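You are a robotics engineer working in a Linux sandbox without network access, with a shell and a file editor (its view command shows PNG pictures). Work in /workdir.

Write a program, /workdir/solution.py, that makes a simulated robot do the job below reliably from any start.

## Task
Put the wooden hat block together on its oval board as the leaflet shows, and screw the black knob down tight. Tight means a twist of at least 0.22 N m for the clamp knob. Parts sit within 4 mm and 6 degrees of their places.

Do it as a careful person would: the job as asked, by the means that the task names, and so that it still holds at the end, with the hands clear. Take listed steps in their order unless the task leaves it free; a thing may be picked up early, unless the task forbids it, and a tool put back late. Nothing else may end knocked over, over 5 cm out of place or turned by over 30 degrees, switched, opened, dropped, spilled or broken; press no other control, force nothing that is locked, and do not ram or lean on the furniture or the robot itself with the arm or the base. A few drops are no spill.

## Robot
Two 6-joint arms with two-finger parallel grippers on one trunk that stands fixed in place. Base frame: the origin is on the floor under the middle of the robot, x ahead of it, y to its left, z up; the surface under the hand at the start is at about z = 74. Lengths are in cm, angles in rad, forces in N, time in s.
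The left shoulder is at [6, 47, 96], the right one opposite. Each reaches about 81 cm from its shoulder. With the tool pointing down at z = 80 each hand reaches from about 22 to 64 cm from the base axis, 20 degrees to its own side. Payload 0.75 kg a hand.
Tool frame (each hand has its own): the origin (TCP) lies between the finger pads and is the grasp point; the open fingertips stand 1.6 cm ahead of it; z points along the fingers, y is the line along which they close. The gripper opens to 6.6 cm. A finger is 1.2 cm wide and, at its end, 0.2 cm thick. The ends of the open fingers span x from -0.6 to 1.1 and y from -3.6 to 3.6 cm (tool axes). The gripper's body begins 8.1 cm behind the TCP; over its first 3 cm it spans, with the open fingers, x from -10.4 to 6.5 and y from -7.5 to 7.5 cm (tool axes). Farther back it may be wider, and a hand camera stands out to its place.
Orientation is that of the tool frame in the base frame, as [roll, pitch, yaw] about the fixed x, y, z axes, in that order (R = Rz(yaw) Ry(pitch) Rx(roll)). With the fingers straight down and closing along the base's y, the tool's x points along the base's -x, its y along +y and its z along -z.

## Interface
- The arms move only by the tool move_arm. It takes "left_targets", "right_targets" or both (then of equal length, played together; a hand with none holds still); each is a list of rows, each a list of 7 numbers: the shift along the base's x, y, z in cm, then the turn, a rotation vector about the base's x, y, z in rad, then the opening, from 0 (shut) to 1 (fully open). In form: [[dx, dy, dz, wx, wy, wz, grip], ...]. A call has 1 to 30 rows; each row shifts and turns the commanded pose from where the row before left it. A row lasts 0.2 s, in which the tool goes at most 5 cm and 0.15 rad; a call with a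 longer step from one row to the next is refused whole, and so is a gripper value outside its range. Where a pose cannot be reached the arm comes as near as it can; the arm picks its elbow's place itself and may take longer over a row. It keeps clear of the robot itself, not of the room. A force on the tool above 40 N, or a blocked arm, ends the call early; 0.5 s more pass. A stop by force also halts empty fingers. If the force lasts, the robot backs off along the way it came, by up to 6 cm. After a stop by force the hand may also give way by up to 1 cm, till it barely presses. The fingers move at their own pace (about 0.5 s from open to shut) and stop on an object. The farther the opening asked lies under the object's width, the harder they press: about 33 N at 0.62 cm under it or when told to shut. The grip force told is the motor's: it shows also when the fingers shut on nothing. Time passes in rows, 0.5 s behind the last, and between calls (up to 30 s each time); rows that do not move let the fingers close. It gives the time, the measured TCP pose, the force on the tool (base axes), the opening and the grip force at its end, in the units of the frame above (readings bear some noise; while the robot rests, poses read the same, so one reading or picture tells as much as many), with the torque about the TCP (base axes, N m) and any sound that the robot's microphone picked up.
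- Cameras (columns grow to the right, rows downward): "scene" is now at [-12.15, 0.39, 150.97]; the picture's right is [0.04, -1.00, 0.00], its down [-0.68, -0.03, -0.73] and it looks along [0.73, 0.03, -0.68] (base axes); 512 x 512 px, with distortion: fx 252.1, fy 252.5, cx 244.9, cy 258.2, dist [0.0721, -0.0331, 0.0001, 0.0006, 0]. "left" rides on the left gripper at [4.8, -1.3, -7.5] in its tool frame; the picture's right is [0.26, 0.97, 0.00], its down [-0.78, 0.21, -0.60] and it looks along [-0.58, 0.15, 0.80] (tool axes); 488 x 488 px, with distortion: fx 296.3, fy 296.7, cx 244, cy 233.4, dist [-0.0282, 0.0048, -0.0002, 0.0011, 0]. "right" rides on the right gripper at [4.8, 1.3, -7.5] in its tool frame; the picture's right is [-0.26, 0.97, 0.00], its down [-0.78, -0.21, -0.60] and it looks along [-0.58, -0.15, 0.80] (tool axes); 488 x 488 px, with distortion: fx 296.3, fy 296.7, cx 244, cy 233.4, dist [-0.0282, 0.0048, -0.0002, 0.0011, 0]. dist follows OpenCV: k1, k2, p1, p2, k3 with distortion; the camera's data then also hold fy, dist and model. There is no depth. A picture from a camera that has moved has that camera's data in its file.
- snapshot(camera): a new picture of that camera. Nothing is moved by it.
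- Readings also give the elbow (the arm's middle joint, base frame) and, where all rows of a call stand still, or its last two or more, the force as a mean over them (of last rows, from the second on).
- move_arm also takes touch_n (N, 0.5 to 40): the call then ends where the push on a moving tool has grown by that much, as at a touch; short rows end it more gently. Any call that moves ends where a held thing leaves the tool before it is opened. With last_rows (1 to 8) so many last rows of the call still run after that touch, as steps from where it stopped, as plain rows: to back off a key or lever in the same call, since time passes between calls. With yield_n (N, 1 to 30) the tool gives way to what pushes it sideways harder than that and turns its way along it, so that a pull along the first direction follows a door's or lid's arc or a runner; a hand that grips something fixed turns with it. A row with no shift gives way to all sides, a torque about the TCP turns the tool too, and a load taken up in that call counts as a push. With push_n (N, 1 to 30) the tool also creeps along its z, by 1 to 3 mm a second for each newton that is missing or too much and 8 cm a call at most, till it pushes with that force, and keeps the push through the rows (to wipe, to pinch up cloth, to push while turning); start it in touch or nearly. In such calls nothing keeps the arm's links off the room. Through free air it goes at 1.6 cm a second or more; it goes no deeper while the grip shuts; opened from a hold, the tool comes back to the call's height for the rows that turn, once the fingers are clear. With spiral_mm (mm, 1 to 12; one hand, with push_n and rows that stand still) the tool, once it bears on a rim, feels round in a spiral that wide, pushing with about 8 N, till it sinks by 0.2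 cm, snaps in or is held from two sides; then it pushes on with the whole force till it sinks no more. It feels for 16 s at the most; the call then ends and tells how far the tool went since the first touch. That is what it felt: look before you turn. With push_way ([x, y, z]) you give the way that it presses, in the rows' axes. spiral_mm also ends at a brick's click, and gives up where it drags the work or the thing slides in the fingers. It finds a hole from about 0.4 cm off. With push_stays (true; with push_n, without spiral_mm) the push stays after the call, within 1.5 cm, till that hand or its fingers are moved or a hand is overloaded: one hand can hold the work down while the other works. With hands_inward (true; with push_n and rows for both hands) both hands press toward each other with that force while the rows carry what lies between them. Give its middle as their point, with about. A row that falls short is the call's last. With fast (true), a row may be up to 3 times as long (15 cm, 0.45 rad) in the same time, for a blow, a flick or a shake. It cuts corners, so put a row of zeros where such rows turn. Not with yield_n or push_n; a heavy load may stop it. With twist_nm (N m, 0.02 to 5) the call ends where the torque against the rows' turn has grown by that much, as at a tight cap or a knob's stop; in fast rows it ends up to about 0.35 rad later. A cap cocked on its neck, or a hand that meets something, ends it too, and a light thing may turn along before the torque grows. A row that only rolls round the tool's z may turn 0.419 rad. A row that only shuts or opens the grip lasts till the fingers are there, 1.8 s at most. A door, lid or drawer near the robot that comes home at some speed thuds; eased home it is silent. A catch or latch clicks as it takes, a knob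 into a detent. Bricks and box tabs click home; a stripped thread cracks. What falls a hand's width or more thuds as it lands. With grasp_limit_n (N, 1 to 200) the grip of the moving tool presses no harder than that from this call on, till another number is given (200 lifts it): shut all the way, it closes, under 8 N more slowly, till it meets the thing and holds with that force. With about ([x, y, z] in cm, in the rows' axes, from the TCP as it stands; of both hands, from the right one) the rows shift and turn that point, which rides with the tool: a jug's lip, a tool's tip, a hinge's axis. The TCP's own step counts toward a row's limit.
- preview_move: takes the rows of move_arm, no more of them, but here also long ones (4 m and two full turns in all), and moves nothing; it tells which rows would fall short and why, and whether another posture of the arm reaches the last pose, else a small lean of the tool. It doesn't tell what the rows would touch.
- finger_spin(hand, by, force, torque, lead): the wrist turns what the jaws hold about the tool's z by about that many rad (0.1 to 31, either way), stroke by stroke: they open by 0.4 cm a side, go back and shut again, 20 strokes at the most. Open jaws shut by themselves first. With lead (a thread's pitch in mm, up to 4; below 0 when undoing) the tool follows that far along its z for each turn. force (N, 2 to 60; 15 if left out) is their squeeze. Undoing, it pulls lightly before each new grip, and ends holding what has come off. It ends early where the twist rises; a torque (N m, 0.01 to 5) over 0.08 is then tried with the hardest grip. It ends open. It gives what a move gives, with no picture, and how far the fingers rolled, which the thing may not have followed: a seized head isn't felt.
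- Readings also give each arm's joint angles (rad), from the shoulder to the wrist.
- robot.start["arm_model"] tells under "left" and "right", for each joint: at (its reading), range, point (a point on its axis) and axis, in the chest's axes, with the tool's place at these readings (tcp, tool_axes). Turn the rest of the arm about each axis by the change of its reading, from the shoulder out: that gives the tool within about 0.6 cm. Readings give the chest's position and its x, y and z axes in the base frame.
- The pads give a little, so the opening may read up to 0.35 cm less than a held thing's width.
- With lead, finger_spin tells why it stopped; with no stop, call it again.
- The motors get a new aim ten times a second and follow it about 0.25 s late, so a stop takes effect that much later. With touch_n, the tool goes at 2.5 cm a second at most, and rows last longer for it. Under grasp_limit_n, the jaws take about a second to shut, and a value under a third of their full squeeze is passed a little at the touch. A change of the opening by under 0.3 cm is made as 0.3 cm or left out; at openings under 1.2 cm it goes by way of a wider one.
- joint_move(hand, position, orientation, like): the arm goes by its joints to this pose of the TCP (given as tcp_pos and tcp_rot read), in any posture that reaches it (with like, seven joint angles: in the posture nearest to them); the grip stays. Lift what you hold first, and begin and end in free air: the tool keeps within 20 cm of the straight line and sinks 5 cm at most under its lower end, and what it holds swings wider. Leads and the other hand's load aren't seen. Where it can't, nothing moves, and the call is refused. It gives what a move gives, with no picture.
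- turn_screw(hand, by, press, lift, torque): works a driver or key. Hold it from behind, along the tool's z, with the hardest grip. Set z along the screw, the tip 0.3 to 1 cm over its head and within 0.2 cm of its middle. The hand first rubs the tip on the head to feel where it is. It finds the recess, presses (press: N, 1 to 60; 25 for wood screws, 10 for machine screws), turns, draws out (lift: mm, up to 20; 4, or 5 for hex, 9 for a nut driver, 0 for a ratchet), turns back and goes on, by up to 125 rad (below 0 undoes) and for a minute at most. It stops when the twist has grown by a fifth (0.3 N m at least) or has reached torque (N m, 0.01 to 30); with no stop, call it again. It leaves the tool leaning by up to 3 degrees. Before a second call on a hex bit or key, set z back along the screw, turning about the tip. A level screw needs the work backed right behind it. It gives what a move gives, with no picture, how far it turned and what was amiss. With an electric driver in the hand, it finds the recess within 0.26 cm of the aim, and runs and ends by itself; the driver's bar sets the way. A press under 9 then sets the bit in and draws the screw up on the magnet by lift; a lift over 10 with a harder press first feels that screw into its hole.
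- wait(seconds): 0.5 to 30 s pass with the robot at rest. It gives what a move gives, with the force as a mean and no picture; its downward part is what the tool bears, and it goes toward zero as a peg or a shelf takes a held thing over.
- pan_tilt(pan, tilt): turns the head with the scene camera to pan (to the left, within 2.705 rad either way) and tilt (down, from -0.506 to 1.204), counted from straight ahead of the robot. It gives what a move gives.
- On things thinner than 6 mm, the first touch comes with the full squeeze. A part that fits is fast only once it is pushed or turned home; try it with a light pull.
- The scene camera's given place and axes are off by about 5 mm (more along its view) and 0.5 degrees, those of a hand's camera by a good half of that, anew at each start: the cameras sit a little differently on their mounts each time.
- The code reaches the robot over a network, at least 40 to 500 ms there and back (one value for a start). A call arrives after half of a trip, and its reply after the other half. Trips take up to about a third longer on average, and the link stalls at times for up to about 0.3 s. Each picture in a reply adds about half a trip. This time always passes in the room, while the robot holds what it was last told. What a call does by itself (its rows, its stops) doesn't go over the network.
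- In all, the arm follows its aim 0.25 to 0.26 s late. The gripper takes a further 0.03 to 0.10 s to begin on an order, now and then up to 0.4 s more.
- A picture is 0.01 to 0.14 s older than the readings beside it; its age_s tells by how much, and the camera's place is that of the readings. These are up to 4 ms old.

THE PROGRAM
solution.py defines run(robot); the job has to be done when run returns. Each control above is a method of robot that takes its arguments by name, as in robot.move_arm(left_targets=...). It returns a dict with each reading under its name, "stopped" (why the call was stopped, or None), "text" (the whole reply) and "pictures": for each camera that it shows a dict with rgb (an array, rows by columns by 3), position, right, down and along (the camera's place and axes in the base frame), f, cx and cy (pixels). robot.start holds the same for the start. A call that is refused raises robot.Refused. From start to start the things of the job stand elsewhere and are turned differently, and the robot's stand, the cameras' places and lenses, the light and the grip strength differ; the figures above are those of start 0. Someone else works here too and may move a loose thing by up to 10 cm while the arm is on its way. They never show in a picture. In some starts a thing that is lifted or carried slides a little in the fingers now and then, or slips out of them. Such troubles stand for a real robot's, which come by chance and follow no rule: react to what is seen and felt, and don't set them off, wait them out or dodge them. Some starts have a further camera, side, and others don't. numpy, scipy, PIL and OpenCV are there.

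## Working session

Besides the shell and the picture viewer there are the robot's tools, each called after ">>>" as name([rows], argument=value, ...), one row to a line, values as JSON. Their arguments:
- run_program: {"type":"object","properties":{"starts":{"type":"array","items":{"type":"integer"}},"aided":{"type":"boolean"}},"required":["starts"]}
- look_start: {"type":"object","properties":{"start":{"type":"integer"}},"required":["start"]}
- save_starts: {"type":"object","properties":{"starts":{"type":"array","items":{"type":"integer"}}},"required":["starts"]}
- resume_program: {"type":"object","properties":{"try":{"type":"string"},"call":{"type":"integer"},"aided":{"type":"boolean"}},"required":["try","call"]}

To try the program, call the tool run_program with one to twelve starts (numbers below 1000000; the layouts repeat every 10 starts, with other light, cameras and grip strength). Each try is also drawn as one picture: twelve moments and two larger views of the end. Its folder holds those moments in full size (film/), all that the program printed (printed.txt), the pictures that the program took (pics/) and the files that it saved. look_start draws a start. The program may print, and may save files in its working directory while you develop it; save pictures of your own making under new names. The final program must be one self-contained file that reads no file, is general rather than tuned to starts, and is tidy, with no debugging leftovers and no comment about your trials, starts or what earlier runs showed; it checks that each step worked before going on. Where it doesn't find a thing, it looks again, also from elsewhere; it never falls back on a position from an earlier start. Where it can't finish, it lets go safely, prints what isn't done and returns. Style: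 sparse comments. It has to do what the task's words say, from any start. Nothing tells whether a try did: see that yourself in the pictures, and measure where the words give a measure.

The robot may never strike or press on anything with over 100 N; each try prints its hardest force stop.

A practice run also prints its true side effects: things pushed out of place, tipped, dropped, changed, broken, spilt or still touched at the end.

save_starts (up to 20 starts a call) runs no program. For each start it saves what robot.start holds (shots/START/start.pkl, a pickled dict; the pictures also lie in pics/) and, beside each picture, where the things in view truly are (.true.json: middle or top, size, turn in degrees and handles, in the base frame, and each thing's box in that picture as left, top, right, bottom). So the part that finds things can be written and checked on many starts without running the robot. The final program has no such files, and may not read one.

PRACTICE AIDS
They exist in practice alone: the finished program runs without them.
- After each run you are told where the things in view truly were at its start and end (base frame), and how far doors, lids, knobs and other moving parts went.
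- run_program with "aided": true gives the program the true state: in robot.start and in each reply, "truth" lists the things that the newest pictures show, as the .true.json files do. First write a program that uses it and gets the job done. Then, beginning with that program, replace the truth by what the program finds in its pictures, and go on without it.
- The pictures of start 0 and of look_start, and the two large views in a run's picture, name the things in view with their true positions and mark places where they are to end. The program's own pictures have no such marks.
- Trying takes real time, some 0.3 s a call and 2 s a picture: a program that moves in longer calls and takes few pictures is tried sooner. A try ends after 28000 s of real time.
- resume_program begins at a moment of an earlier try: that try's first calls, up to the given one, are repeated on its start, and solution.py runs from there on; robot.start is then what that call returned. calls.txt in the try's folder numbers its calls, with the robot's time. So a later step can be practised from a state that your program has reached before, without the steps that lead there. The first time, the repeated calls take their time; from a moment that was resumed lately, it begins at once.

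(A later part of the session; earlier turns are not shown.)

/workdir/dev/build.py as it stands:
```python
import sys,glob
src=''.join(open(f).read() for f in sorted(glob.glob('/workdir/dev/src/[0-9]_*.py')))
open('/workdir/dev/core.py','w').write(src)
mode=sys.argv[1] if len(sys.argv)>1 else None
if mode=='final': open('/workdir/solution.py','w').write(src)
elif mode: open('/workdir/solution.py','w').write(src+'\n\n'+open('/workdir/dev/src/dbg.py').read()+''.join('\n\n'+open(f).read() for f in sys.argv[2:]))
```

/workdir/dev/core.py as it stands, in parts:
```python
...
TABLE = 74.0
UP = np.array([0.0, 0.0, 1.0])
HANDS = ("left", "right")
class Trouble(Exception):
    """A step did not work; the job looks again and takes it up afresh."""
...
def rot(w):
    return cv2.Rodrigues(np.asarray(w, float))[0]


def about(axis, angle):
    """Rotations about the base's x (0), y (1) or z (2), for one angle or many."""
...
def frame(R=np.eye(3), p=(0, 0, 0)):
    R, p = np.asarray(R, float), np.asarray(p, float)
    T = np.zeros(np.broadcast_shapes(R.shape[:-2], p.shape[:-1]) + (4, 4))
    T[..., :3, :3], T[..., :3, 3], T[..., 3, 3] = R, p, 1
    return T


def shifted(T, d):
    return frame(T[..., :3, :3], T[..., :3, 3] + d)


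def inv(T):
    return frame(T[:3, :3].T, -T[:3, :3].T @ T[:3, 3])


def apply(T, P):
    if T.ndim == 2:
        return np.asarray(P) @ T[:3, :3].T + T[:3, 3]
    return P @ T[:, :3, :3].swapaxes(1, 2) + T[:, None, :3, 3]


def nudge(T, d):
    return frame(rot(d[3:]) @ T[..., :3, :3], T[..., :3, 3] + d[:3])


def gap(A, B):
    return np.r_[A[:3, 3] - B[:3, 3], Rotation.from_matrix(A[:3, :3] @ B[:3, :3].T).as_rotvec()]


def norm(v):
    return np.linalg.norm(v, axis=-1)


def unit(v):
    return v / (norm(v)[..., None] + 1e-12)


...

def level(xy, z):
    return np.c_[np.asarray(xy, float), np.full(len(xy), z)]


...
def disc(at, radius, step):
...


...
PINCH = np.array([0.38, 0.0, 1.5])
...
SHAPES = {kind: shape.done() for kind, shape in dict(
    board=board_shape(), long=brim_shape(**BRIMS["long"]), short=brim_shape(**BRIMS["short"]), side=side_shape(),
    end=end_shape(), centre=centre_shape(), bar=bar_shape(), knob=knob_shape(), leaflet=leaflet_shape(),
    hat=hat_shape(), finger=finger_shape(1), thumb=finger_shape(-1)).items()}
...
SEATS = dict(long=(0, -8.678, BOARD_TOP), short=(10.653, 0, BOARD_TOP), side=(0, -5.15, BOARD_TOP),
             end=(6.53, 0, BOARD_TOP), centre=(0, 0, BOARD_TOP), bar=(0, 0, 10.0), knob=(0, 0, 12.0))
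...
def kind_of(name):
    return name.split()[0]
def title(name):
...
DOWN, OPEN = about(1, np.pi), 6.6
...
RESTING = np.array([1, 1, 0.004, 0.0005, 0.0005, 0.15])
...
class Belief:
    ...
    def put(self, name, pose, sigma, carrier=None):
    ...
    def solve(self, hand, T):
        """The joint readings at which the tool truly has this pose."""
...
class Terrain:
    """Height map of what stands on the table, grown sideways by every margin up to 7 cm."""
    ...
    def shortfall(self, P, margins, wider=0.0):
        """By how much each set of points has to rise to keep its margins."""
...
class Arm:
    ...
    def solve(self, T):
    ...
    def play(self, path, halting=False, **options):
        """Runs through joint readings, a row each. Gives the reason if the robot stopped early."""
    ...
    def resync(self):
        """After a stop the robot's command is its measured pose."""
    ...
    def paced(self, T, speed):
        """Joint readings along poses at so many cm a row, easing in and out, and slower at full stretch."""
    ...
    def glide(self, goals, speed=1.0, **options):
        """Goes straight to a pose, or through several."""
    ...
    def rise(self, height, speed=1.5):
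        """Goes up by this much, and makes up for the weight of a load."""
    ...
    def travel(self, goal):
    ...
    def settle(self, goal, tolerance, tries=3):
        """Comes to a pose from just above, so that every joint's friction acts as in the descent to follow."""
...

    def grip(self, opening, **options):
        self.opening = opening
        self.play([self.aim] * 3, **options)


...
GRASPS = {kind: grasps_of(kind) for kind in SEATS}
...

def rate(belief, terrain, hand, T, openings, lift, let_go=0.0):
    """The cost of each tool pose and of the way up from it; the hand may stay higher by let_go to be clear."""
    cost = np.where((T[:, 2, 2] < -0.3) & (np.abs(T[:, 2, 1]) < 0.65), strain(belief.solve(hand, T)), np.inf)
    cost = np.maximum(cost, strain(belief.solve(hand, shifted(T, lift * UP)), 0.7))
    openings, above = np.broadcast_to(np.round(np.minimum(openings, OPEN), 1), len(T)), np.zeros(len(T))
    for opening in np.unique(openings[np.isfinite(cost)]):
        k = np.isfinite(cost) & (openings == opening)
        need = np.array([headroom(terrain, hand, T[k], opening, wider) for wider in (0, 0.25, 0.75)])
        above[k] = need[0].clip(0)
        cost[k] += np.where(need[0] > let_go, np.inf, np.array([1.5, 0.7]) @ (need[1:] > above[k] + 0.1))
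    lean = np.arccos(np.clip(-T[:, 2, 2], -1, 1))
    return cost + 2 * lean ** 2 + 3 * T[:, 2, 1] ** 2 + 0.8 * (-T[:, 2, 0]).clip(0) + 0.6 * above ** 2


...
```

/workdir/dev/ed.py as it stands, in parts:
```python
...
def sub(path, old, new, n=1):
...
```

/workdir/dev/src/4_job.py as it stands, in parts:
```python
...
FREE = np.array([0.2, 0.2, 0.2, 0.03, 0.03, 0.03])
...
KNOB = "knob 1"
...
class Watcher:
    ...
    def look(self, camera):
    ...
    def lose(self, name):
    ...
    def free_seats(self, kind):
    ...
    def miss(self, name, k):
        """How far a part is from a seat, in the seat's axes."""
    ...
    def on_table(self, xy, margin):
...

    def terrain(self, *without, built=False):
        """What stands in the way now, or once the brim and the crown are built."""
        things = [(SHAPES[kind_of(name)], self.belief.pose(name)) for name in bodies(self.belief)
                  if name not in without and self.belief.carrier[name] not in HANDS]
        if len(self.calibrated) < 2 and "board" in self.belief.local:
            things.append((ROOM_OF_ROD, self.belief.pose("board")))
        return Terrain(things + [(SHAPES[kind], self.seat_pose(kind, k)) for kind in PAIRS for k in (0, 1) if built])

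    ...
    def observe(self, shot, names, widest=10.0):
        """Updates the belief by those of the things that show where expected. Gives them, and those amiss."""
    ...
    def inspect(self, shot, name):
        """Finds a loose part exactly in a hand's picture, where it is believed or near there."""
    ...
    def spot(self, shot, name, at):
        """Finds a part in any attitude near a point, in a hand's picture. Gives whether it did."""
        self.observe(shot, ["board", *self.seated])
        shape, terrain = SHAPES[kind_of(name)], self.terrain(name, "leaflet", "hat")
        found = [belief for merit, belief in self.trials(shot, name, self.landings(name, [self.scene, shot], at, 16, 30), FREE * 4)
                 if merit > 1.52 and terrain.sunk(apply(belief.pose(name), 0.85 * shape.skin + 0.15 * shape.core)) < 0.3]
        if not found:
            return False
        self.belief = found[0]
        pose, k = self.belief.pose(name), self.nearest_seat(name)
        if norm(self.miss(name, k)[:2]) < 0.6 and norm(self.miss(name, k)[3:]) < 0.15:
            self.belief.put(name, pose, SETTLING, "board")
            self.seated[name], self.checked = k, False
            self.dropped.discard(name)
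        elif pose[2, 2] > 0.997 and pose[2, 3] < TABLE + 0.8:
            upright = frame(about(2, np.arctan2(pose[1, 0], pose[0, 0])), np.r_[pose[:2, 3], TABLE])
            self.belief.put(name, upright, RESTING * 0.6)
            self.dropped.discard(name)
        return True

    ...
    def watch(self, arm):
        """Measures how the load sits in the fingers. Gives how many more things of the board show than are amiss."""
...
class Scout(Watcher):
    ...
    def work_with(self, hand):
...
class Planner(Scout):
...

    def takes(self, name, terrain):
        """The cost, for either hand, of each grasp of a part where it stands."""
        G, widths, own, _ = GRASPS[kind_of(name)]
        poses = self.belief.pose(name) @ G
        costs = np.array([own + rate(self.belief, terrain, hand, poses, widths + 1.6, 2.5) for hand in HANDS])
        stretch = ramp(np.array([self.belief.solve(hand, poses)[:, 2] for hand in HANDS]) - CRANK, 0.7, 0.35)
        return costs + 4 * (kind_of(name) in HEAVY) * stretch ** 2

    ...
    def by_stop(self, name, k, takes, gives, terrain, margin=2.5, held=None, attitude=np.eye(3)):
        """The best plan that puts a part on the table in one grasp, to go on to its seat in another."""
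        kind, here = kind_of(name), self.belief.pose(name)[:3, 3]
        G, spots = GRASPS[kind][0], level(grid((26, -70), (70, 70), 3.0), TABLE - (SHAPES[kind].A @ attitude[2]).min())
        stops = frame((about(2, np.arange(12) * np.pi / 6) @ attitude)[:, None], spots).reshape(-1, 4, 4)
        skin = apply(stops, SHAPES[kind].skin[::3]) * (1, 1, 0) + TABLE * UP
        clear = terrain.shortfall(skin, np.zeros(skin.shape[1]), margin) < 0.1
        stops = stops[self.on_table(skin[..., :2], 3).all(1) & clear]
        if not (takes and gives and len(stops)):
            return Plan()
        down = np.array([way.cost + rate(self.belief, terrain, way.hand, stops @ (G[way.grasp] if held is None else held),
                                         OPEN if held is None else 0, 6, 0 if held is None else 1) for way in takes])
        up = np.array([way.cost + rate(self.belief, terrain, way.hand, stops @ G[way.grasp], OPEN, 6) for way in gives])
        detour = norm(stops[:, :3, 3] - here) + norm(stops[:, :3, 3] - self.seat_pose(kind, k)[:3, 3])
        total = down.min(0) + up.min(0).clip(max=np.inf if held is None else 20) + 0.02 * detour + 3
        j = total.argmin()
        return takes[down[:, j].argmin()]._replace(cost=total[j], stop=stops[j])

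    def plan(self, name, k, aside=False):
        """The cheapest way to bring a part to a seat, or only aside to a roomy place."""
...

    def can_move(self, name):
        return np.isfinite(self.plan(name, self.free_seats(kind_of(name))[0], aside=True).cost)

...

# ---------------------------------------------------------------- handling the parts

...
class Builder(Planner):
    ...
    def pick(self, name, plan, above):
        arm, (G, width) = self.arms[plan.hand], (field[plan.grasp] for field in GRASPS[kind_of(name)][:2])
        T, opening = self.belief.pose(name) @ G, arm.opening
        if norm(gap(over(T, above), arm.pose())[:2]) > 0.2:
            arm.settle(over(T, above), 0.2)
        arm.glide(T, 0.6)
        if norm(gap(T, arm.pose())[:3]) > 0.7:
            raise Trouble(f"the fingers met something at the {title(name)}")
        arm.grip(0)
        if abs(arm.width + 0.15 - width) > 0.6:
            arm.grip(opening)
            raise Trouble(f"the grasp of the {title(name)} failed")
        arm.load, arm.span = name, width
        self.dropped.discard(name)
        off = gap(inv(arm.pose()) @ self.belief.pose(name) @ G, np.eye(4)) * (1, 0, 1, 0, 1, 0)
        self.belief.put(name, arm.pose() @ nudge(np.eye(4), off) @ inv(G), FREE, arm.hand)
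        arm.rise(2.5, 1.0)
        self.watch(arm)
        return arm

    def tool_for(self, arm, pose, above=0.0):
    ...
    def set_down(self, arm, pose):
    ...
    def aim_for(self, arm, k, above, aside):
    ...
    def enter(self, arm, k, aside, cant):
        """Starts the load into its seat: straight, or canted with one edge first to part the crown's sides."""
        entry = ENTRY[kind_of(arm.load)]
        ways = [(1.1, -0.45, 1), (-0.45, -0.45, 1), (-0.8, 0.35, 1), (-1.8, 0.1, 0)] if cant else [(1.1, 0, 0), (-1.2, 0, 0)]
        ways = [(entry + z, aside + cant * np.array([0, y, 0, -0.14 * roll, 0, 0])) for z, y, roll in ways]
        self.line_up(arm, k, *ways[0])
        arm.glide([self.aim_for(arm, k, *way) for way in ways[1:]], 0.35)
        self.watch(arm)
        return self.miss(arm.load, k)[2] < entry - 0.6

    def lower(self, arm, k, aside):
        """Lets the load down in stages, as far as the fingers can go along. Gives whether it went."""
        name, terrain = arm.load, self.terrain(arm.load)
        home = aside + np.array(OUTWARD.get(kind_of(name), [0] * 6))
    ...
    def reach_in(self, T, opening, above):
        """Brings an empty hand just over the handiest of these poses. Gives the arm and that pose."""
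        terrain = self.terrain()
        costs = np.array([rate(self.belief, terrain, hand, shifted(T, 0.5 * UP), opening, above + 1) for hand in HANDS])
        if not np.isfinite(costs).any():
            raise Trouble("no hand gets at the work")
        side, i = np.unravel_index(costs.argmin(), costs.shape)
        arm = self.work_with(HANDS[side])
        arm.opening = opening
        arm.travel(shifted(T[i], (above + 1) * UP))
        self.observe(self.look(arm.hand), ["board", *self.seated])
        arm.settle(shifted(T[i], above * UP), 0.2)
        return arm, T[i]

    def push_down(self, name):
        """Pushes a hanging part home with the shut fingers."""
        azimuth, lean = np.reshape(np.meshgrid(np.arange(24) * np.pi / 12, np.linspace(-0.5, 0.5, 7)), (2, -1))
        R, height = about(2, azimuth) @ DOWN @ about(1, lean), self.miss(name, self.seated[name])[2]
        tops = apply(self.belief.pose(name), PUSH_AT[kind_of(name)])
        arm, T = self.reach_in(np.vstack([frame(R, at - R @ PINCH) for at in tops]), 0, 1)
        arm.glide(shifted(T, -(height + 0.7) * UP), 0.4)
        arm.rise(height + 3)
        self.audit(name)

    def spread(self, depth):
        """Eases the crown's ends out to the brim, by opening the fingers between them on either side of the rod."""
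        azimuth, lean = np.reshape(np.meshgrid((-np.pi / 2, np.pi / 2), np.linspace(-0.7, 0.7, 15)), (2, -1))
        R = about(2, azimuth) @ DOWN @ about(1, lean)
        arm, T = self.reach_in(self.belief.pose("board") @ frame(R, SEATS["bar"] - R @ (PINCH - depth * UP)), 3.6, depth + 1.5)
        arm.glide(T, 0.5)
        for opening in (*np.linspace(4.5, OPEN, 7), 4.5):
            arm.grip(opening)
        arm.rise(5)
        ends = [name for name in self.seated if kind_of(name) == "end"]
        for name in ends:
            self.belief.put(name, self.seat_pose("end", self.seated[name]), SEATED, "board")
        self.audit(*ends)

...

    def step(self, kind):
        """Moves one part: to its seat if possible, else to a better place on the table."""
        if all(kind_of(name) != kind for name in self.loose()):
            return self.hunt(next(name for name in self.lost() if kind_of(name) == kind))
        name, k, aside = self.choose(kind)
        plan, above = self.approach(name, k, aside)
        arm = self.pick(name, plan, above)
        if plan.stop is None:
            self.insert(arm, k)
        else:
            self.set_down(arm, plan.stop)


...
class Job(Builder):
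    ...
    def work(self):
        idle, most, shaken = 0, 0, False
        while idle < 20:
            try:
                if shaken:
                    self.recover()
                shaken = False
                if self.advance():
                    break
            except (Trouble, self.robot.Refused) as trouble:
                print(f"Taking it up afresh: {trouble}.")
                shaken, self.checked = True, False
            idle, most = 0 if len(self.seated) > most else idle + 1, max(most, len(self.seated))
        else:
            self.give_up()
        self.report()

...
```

```bash
cd /workdir/dev; cat ed.py; cp -r src /tmp/src_before_flick; python - <<'E'
from ed import *
# --- base
sub(B,'''def level(xy, z):''','''def levelled(shape, T):
    """The pose that a shape takes on the bare table, from one in which it leans."""
    axis = T[:3, np.abs(T[2, :3]).argmax()]
    axis = axis * np.sign(axis[2])
    R = rot(unit(np.cross(axis, UP)) * np.arccos(min(axis[2], 1))) @ T[:3, :3]
    return frame(R, (*T[:2, 3], TABLE - (shape.A @ R[2]).min()))


def level(xy, z):''')
# --- motion
sub(M,'''def rate(belief,''','''# Upper edges by which a lying part can be rolled, each with the direction from it along the part's top.
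RIMS = dict(side=[((0, y, 0), UP) for y in (-2.54, 2.68)],
            centre=[((3.8 * x, y, 4.2), (-x, 0, 0)) for x in (1, -1) for y in (2.4, -2.4)])
# A fingertip's way from such an edge, back and down, a row each: it presses, flicks the part up, and leaves it.
FLICK = np.array([(-0.6, 0.9), (1.9, 1.25), (4.2, 2.2), (5.6, 2.7), (8.1, 2.2)])


def rate(belief,''')
# --- job
sub(J,'''    def terrain(self, *without, built=False):''','''    def roomy(self, kind, poses, terrain, margin, from_edge=3):
        """Whether a part at each of these poses has the bare table under it and so much room round it."""
        footprints = apply(poses, SHAPES[kind].skin[::3])[..., :2]
        return self.on_table(footprints, from_edge).all(-1) & (terrain.height(footprints, margin).max(-1) < TABLE + 0.1)

    def terrain(self, *without, built=False):''')
sub(J,'''        elif pose[2, 2] > 0.997 and pose[2, 3] < TABLE + 0.8:
            upright = frame(about(2, np.arctan2(pose[1, 0], pose[0, 0])), np.r_[pose[:2, 3], TABLE])
            self.belief.put(name, upright, RESTING * 0.6)
''','''        elif pose[2, 2] > (0.985 if self.roomy(kind_of(name), pose, terrain, 0, 0) else 0.997) and pose[2, 3] < TABLE + 0.8:
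            self.belief.put(name, levelled(shape, pose), RESTING * 0.6)
''')
sub(J,'''    def takes(self, name, terrain):
        """The cost, for either hand, of each grasp of a part where it stands."""
        G, widths, own, _ = GRASPS[kind_of(name)]
        poses = self.belief.pose(name) @ G
''','''    def takes(self, name, terrain, pose=None):
        """The cost, for either hand, of each grasp of a part where it stands, or at another pose."""
        G, widths, own, _ = GRASPS[kind_of(name)]
        poses = (self.belief.pose(name) if pose is None else pose) @ G
''')
sub(J,'''        skin = apply(stops, SHAPES[kind].skin[::3]) * (1, 1, 0) + TABLE * UP
        clear = terrain.shortfall(skin, np.zeros(skin.shape[1]), margin) < 0.1
        stops = stops[self.on_table(skin[..., :2], 3).all(1) & clear]
''','''        stops = stops[self.roomy(kind, stops, terrain, margin)]
''')
between(J,'''    def can_move(self, name):''','''# ---------------------------------------------------------------- handling the parts''','''    def handiest(self, paths, terrain, opening, lift):
        """The hand and the tool path that suit best, if any does."""
        costs = np.array([rate(self.belief, terrain, hand, paths.reshape(-1, 4, 4), opening, lift) for hand in HANDS])
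        costs = costs.reshape(2, *paths.shape[:2]).max(2)
        side, i = np.unravel_index(costs.argmin(), costs.shape)
        return (HANDS[side], paths[i]) if np.isfinite(costs.min()) else None

    def flick(self, kind, pose, terrain):
        """A stroke that stands a lying side piece up, or rolls the centre block onto a narrow face."""
        paths = []
        for rim, along in RIMS.get(kind, ()) if abs(pose[2, 1]) > 0.98 else ():
            edge, ahead = apply(pose, rim), unit(pose[:3, :3] @ along * (1, 1, 0))
            behind = shifted(pose, np.outer((-4, -9), ahead))
            if edge[2] > TABLE + 4 and self.roomy(kind, behind, terrain, 0.5, 2).all():
                way = edge - FLICK @ (ahead, UP) + self.chance.uniform(-0.1, 0.1) * ahead
                for y, lean in itertools.product((ahead, -ahead), np.linspace(-0.5, 0.5, 11)):
                    R = rot(0.2 * np.cross(ahead, UP)) @ np.c_[np.cross(UP, y), y, -UP] @ about(1, lean)
                    paths.append(frame(R, way - R @ (PINCH + 0.3 * abs(lean) * UP)))
        return self.handiest(np.array(paths), terrain, 0, 1) if paths else None

    def drag(self, name, terrain):
        """A stroke that pulls a part by its top toward the nearest place where it can be taken or rolled."""
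        kind, pose = kind_of(name), self.belief.pose(name)
        shape = SHAPES[kind]
        moves = level(disc(np.zeros(2), 30, 3.0), 0)
        moves = moves[np.argsort(norm(moves))[1:]]
        goals, R = shifted(levelled(shape, pose), moves), pointings(np.radians(np.arange(-30, 61, 5)))
        skin, own = apply(pose, shape.skin), Terrain([(shape, pose)])
        for move, goal in zip(*(values[self.roomy(kind, goals, terrain, 1.5)] for values in (moves, goals))):
            passing = skin + np.linspace(0, 1, 12)[:, None, None] * move
            overlaps = terrain.shortfall(passing, np.zeros(len(skin)))
            if overlaps.max() < max(overlaps[0], 0) + 0.5:
                if np.isfinite(self.takes(name, terrain, goal)).any() or self.flick(kind, goal, terrain):
                    top = apply(pose, shape.core) - 0.7 * unit(move)
                    top[2] = own.height(top) - 0.6
                    way = top + np.linspace(0, min(norm(move) + 2, 7), 8)[:, None] * unit(move)
                    stroke = self.handiest(frame(R[:, None], way - (R @ PINCH)[:, None]), terrain, 0, 3)
                    if stroke:
                        return stroke

    def can_move(self, name):
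        return np.isfinite(self.plan(name, self.free_seats(kind_of(name))[0], aside=True).cost)

    def choose(self, kind):
        """The part to go on with, its seat (none if it can't be taken), and whether it only has to go aside."""
        loose = self.loose()
        names = [name for name in loose if kind_of(name) == kind]
        first = sorted(self.dropped.intersection(names))[:1] or names
        if kind in ("side", "end"):
            later, order = self.terrain(*loose, built=True), list(SEATS).index
            for name in loose:
                hemmed = order(kind_of(name)) > order(kind) and np.isinf(self.takes(name, later)).all()
                if hemmed and self.can_move(name):
                    return name, 0, True
        costs = {(name, k): self.plan(name, k).cost for name in names for k in self.free_seats(kind)}

        def with_partner(pair):
            others = [min(cost, 50) for (name, k), cost in costs.items() if name != pair[0] and k != pair[1]]
            return costs[pair] + 1.001 * min(others, default=0)

        best = min((pair for pair in costs if pair[0] in first), key=with_partner)
        if np.isfinite(costs[best]):
            return *best, False
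        for name, other in itertools.product(first, loose):
            blocked = np.isinf(self.takes(name, self.terrain(name))).all()
            if blocked and np.isfinite(self.takes(name, self.terrain(name, other))).any() and self.can_move(other):
                return other, 0, True
        return best[0], None, False


''')
sub(M,'''# Upper edges by which''','''def pointings(leans, azimuths=np.arange(24) * np.pi / 12):
    """Tool orientations with a level closing direction, leaning about it by these angles."""
    azimuth, lean = np.reshape(np.meshgrid(azimuths, leans), (2, -1))
    return about(2, azimuth) @ DOWN @ about(1, lean)


# Upper edges by which''')
sub(J,'''        terrain = self.terrain()
        costs = np.array([rate(self.belief, terrain, hand, shifted(T, 0.5 * UP), opening, above + 1) for hand in HANDS])
        if not np.isfinite(costs).any():
            raise Trouble("no hand gets at the work")
        side, i = np.unravel_index(costs.argmin(), costs.shape)
        arm = self.work_with(HANDS[side])
        arm.opening = opening
        arm.travel(shifted(T[i], (above + 1) * UP))
        self.observe(self.look(arm.hand), ["board", *self.seated])
        arm.settle(shifted(T[i], above * UP), 0.2)
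        return arm, T[i]
''','''        way = self.handiest(shifted(T[:, None], 0.5 * UP), self.terrain(), opening, above + 1)
        if not way:
            raise Trouble("no hand gets at the work")
        arm, T = self.work_with(way[0]), shifted(way[1][0], -0.5 * UP)
        arm.opening = opening
        arm.travel(shifted(T, (above + 1) * UP))
        self.observe(self.look(arm.hand), ["board", *self.seated])
        arm.settle(shifted(T, above * UP), 0.2)
        return arm, T
''')
sub(J,'''        azimuth, lean = np.reshape(np.meshgrid(np.arange(24) * np.pi / 12, np.linspace(-0.5, 0.5, 7)), (2, -1))
        R, height = about(2, azimuth) @ DOWN @ about(1, lean), self.miss''','''        R, height = pointings(np.linspace(-0.5, 0.5, 7)), self.miss''')
sub(J,'''        azimuth, lean = np.reshape(np.meshgrid((-np.pi / 2, np.pi / 2), np.linspace(-0.7, 0.7, 15)), (2, -1))
        R = about(2, azimuth) @ DOWN @ about(1, lean)
        arm, T = self.reach_in(self.belief.pose("board") @ frame(R, SEATS["bar"] - R @ (PINCH - depth * UP)), 3.6, depth + 1.5)
''','''        R = pointings(np.linspace(-0.7, 0.7, 15), (-np.pi / 2, np.pi / 2))
        between = self.belief.pose("board") @ frame(R, SEATS["bar"] - R @ (PINCH - depth * UP))
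        arm, T = self.reach_in(between, 3.6, depth + 1.5)
''')
sub(J,'''    def step(self, kind):''','''    def dislodge(self, name):
        """Rolls or drags a part that no grasp gets at with the shut fingertips, and leaves it to be found anew."""
        terrain, before = self.terrain(name), self.belief.pose(name)
        flick = self.flick(kind_of(name), before, terrain)
        stroke = flick or self.drag(name, terrain)
        if not stroke:
            self.lose(name)
            raise Trouble(f"the {title(name)} is out of reach")
        arm, path = self.work_with(stroke[0]), stroke[1]
        arm.opening = OPEN
        arm.travel(shifted(path[0], 4 * UP))
        self.inspect(self.look(arm.hand), name)
        arm.grip(0)
        path = shifted(path, (apply(self.belief.pose(name) @ inv(before), apply(path[0], PINCH)) - apply(path[0], PINCH)))
        arm.settle(shifted(path[0], 1.7 * UP), 0.2)
        arm.glide(path[0], 0.4)
        self.belief.put(name, shifted(before, (path[-1] - path[0])[:3, 3] * (1, 1, 0)), FREE)
        self.lose(name)
        self.dropped.add(name)
        if not arm.play(arm.solve(path[1:-1]) if flick else arm.paced(path[:-1], 0.8)):
            arm.glide(path[-1], 0.6)
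        arm.rise(9)

    def step(self, kind):''')
sub(J,'''        name, k, aside = self.choose(kind)
''','''        name, k, aside = self.choose(kind)
        if k is None:
            return self.dislodge(name)
''')
# slide regrasp
sub(J,'''        arm, (G, width) = self.arms[plan.hand], (field[plan.grasp] for field in GRASPS[kind_of(name)][:2])
        T, opening = self.belief.pose(name) @ G, arm.opening
''','''        arm, (G, width, _, square) = self.arms[plan.hand], (field[plan.grasp] for field in GRASPS[kind_of(name)])
        rest = self.belief.pose(name)
        T, opening = rest @ G, arm.opening
''')
sub(J,'''        off = gap(inv(arm.pose()) @ self.belief.pose(name) @ G, np.eye(4)) * (1, 0, 1, 0, 1, 0)
        self.belief.put(name, arm.pose() @ nudge(np.eye(4), off) @ inv(G), FREE, arm.hand)
        arm.rise(2.5, 1.0)
        self.watch(arm)
        return arm
''','''        off = gap(inv(arm.pose()) @ T, np.eye(4)) * (1, 0, 1, 0, 1, 0)
        self.belief.put(name, arm.pose() @ nudge(np.eye(4), off) @ inv(G), FREE, arm.hand)
        pinched, gripped = apply(inv(self.belief.local[name]), PINCH), arm.width
        arm.rise(2.5, 1.0)
        self.watch(arm)
        slide = norm(apply(inv(self.belief.local[name]), PINCH) - pinched)
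        if square and (slide > 0.9 or arm.width < gripped - 0.2):
            self.set_down(arm, rest)
            raise Trouble(f"the {title(name)} slid in the fingers")
        return arm
''')
# spiral
sub(J,'''        arm.glide([self.aim_for(arm, k, *way) for way in ways[1:]], 0.35)
        self.watch(arm)
        return self.miss(arm.load, k)[2] < entry - 0.6
''','''        arm.glide([self.aim_for(arm, k, *way) for way in ways[1:]], 0.35)
        self.watch(arm)
        if arm.load == KNOB and self.miss(KNOB, k)[2] > entry - 0.6:
            arm.feel_about()
            self.watch(arm)
        return self.miss(arm.load, k)[2] < entry - 0.6
''')
sub(M,'''    def grip(self, opening, **options):
        self.opening = opening
        self.play([self.aim] * 3, **options)
''','''    def feel_about(self):
        """Lets the robot feel for a hole under the load; a touch ends it, so that the command is known again."""
        if not self.play([self.aim] * 2, push_n=6, spiral_mm=6, push_way=[0, 0, -1]):
            self.resync()
            self.glide(shifted(self.pose(), -2.5 * UP), 0.3, touch_n=1)

    def grip(self, opening):
        self.opening = opening
        self.play([self.aim] * 3)
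''')
sub(J,'''                    self.seated[name], self.checked = k, False
                    return self.dropped.discard(name)
''','''                    self.seated[name], self.checked = k, False
                    self.dropped.discard(name)
                    return
''')
sub(J,'''            except (Trouble, self.robot.Refused) as trouble:
                print(f"Taking it up afresh: {trouble}.")''','''            except Exception as trouble:
                print(f"Taking it up afresh: {trouble}.")''')
E
python build.py; grep -n "Refused" src/4_job.py
```

```text
B,V,M,J,D=('/workdir/dev/src/'+f for f in ('1_base.py','2_vision.py','3_motion.py','4_job.py','dbg.py'))
def sub(path, old, new, n=1):
    s=open(path).read(); assert s.count(old)==n,(path,old,s.count(old)); open(path,'w').write(s.replace(old,new))
def between(path,a,b,new):
    s=open(path).read(); i=s.index(a); j=s.index(b,i); open(path,'w').write(s[:i]+new+s[j:])
1053:            with contextlib.suppress(Trouble, self.robot.Refused):
1059:        with contextlib.suppress(Trouble, self.robot.Refused):
```

```bash
cd /workdir/dev; ls; wc -l src/*; python build.py; cat res.py; cat pr.sh
```

```text
ba.py
build.py
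cal_f.py
cal_p.py
cal_p2.py
cal_p3.py
core.py
dtools.py
ed.py
err.pkl
err.py
err2.py
err2lib.py
explore_lib.py
fric.py
g.json
g3.json
heldstat.py
jerr.py
kin0.py
logv.py
mock.py
moves.py
multi.py
old
plansim.py
poses2.pkl
pr.sh
res.py
shapes.py
sheet.py
smoke.py
spoteval.py
src
surv.py
tools.py
vis.py
x_drop.py
   339 src/1_base.py
   427 src/2_vision.py
   378 src/3_motion.py
  1089 src/4_job.py
   132 src/dbg.py
  2365 total
"""res.py CODE RUN:CALL [RUN:CALL ...]"""
import sys,base64,subprocess,zlib,pickle
code=sys.argv[1]; blobs=[]
for a in sys.argv[2:]:
    run,n=a.split(':'); raw=open(f'/workdir/runs/{run}/cp_{n}.pkl','rb').read(); r=pickle.loads(raw)['reply']
    blobs.append((r['left_tcp_pos']+r['right_tcp_pos']+[r['time_s']],int(n),base64.b64encode(zlib.compress(raw)).decode()))
body=''.join('    '+l+'\n' for l in code.split('\n'))
open('/tmp/xr.py','w').write(f"import base64 as _b64, zlib as _zl\n_BLOBS={blobs!r}\ndef _main(robot):\n    r=robot.start; _,n,blob=min(_BLOBS,key=lambda b:norm(np.subtract(b[0],[*r['left_tcp_pos'],*r['right_tcp_pos'],r['time_s']])))\n    job=_restore(robot,_zl.decompress(_b64.b64decode(blob)),n)\n{body}")
subprocess.run(['python','/workdir/dev/build.py','dbg','/tmp/xr.py']); print(len(open('/workdir/solution.py').read()))
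#!/bin/bash
# pr.sh RUN [from_call] [to_call]
f=$(ls -d /workdir/runs/$1 2>/dev/null || ls -d /workdir/runs/$(printf %03d $1)_*)/log.txt
awk -v a=${2:-0} -v b=${3:-99999} '{if ($1+0>0) n=$1+0; if (n>=a && n<=b) print}' $f | grep -v "observe\|  plan\|survey\|  rise" | sed 's/slack ([^)]*)//; s/  */ /g' | cut -c1-${4:-170}
```

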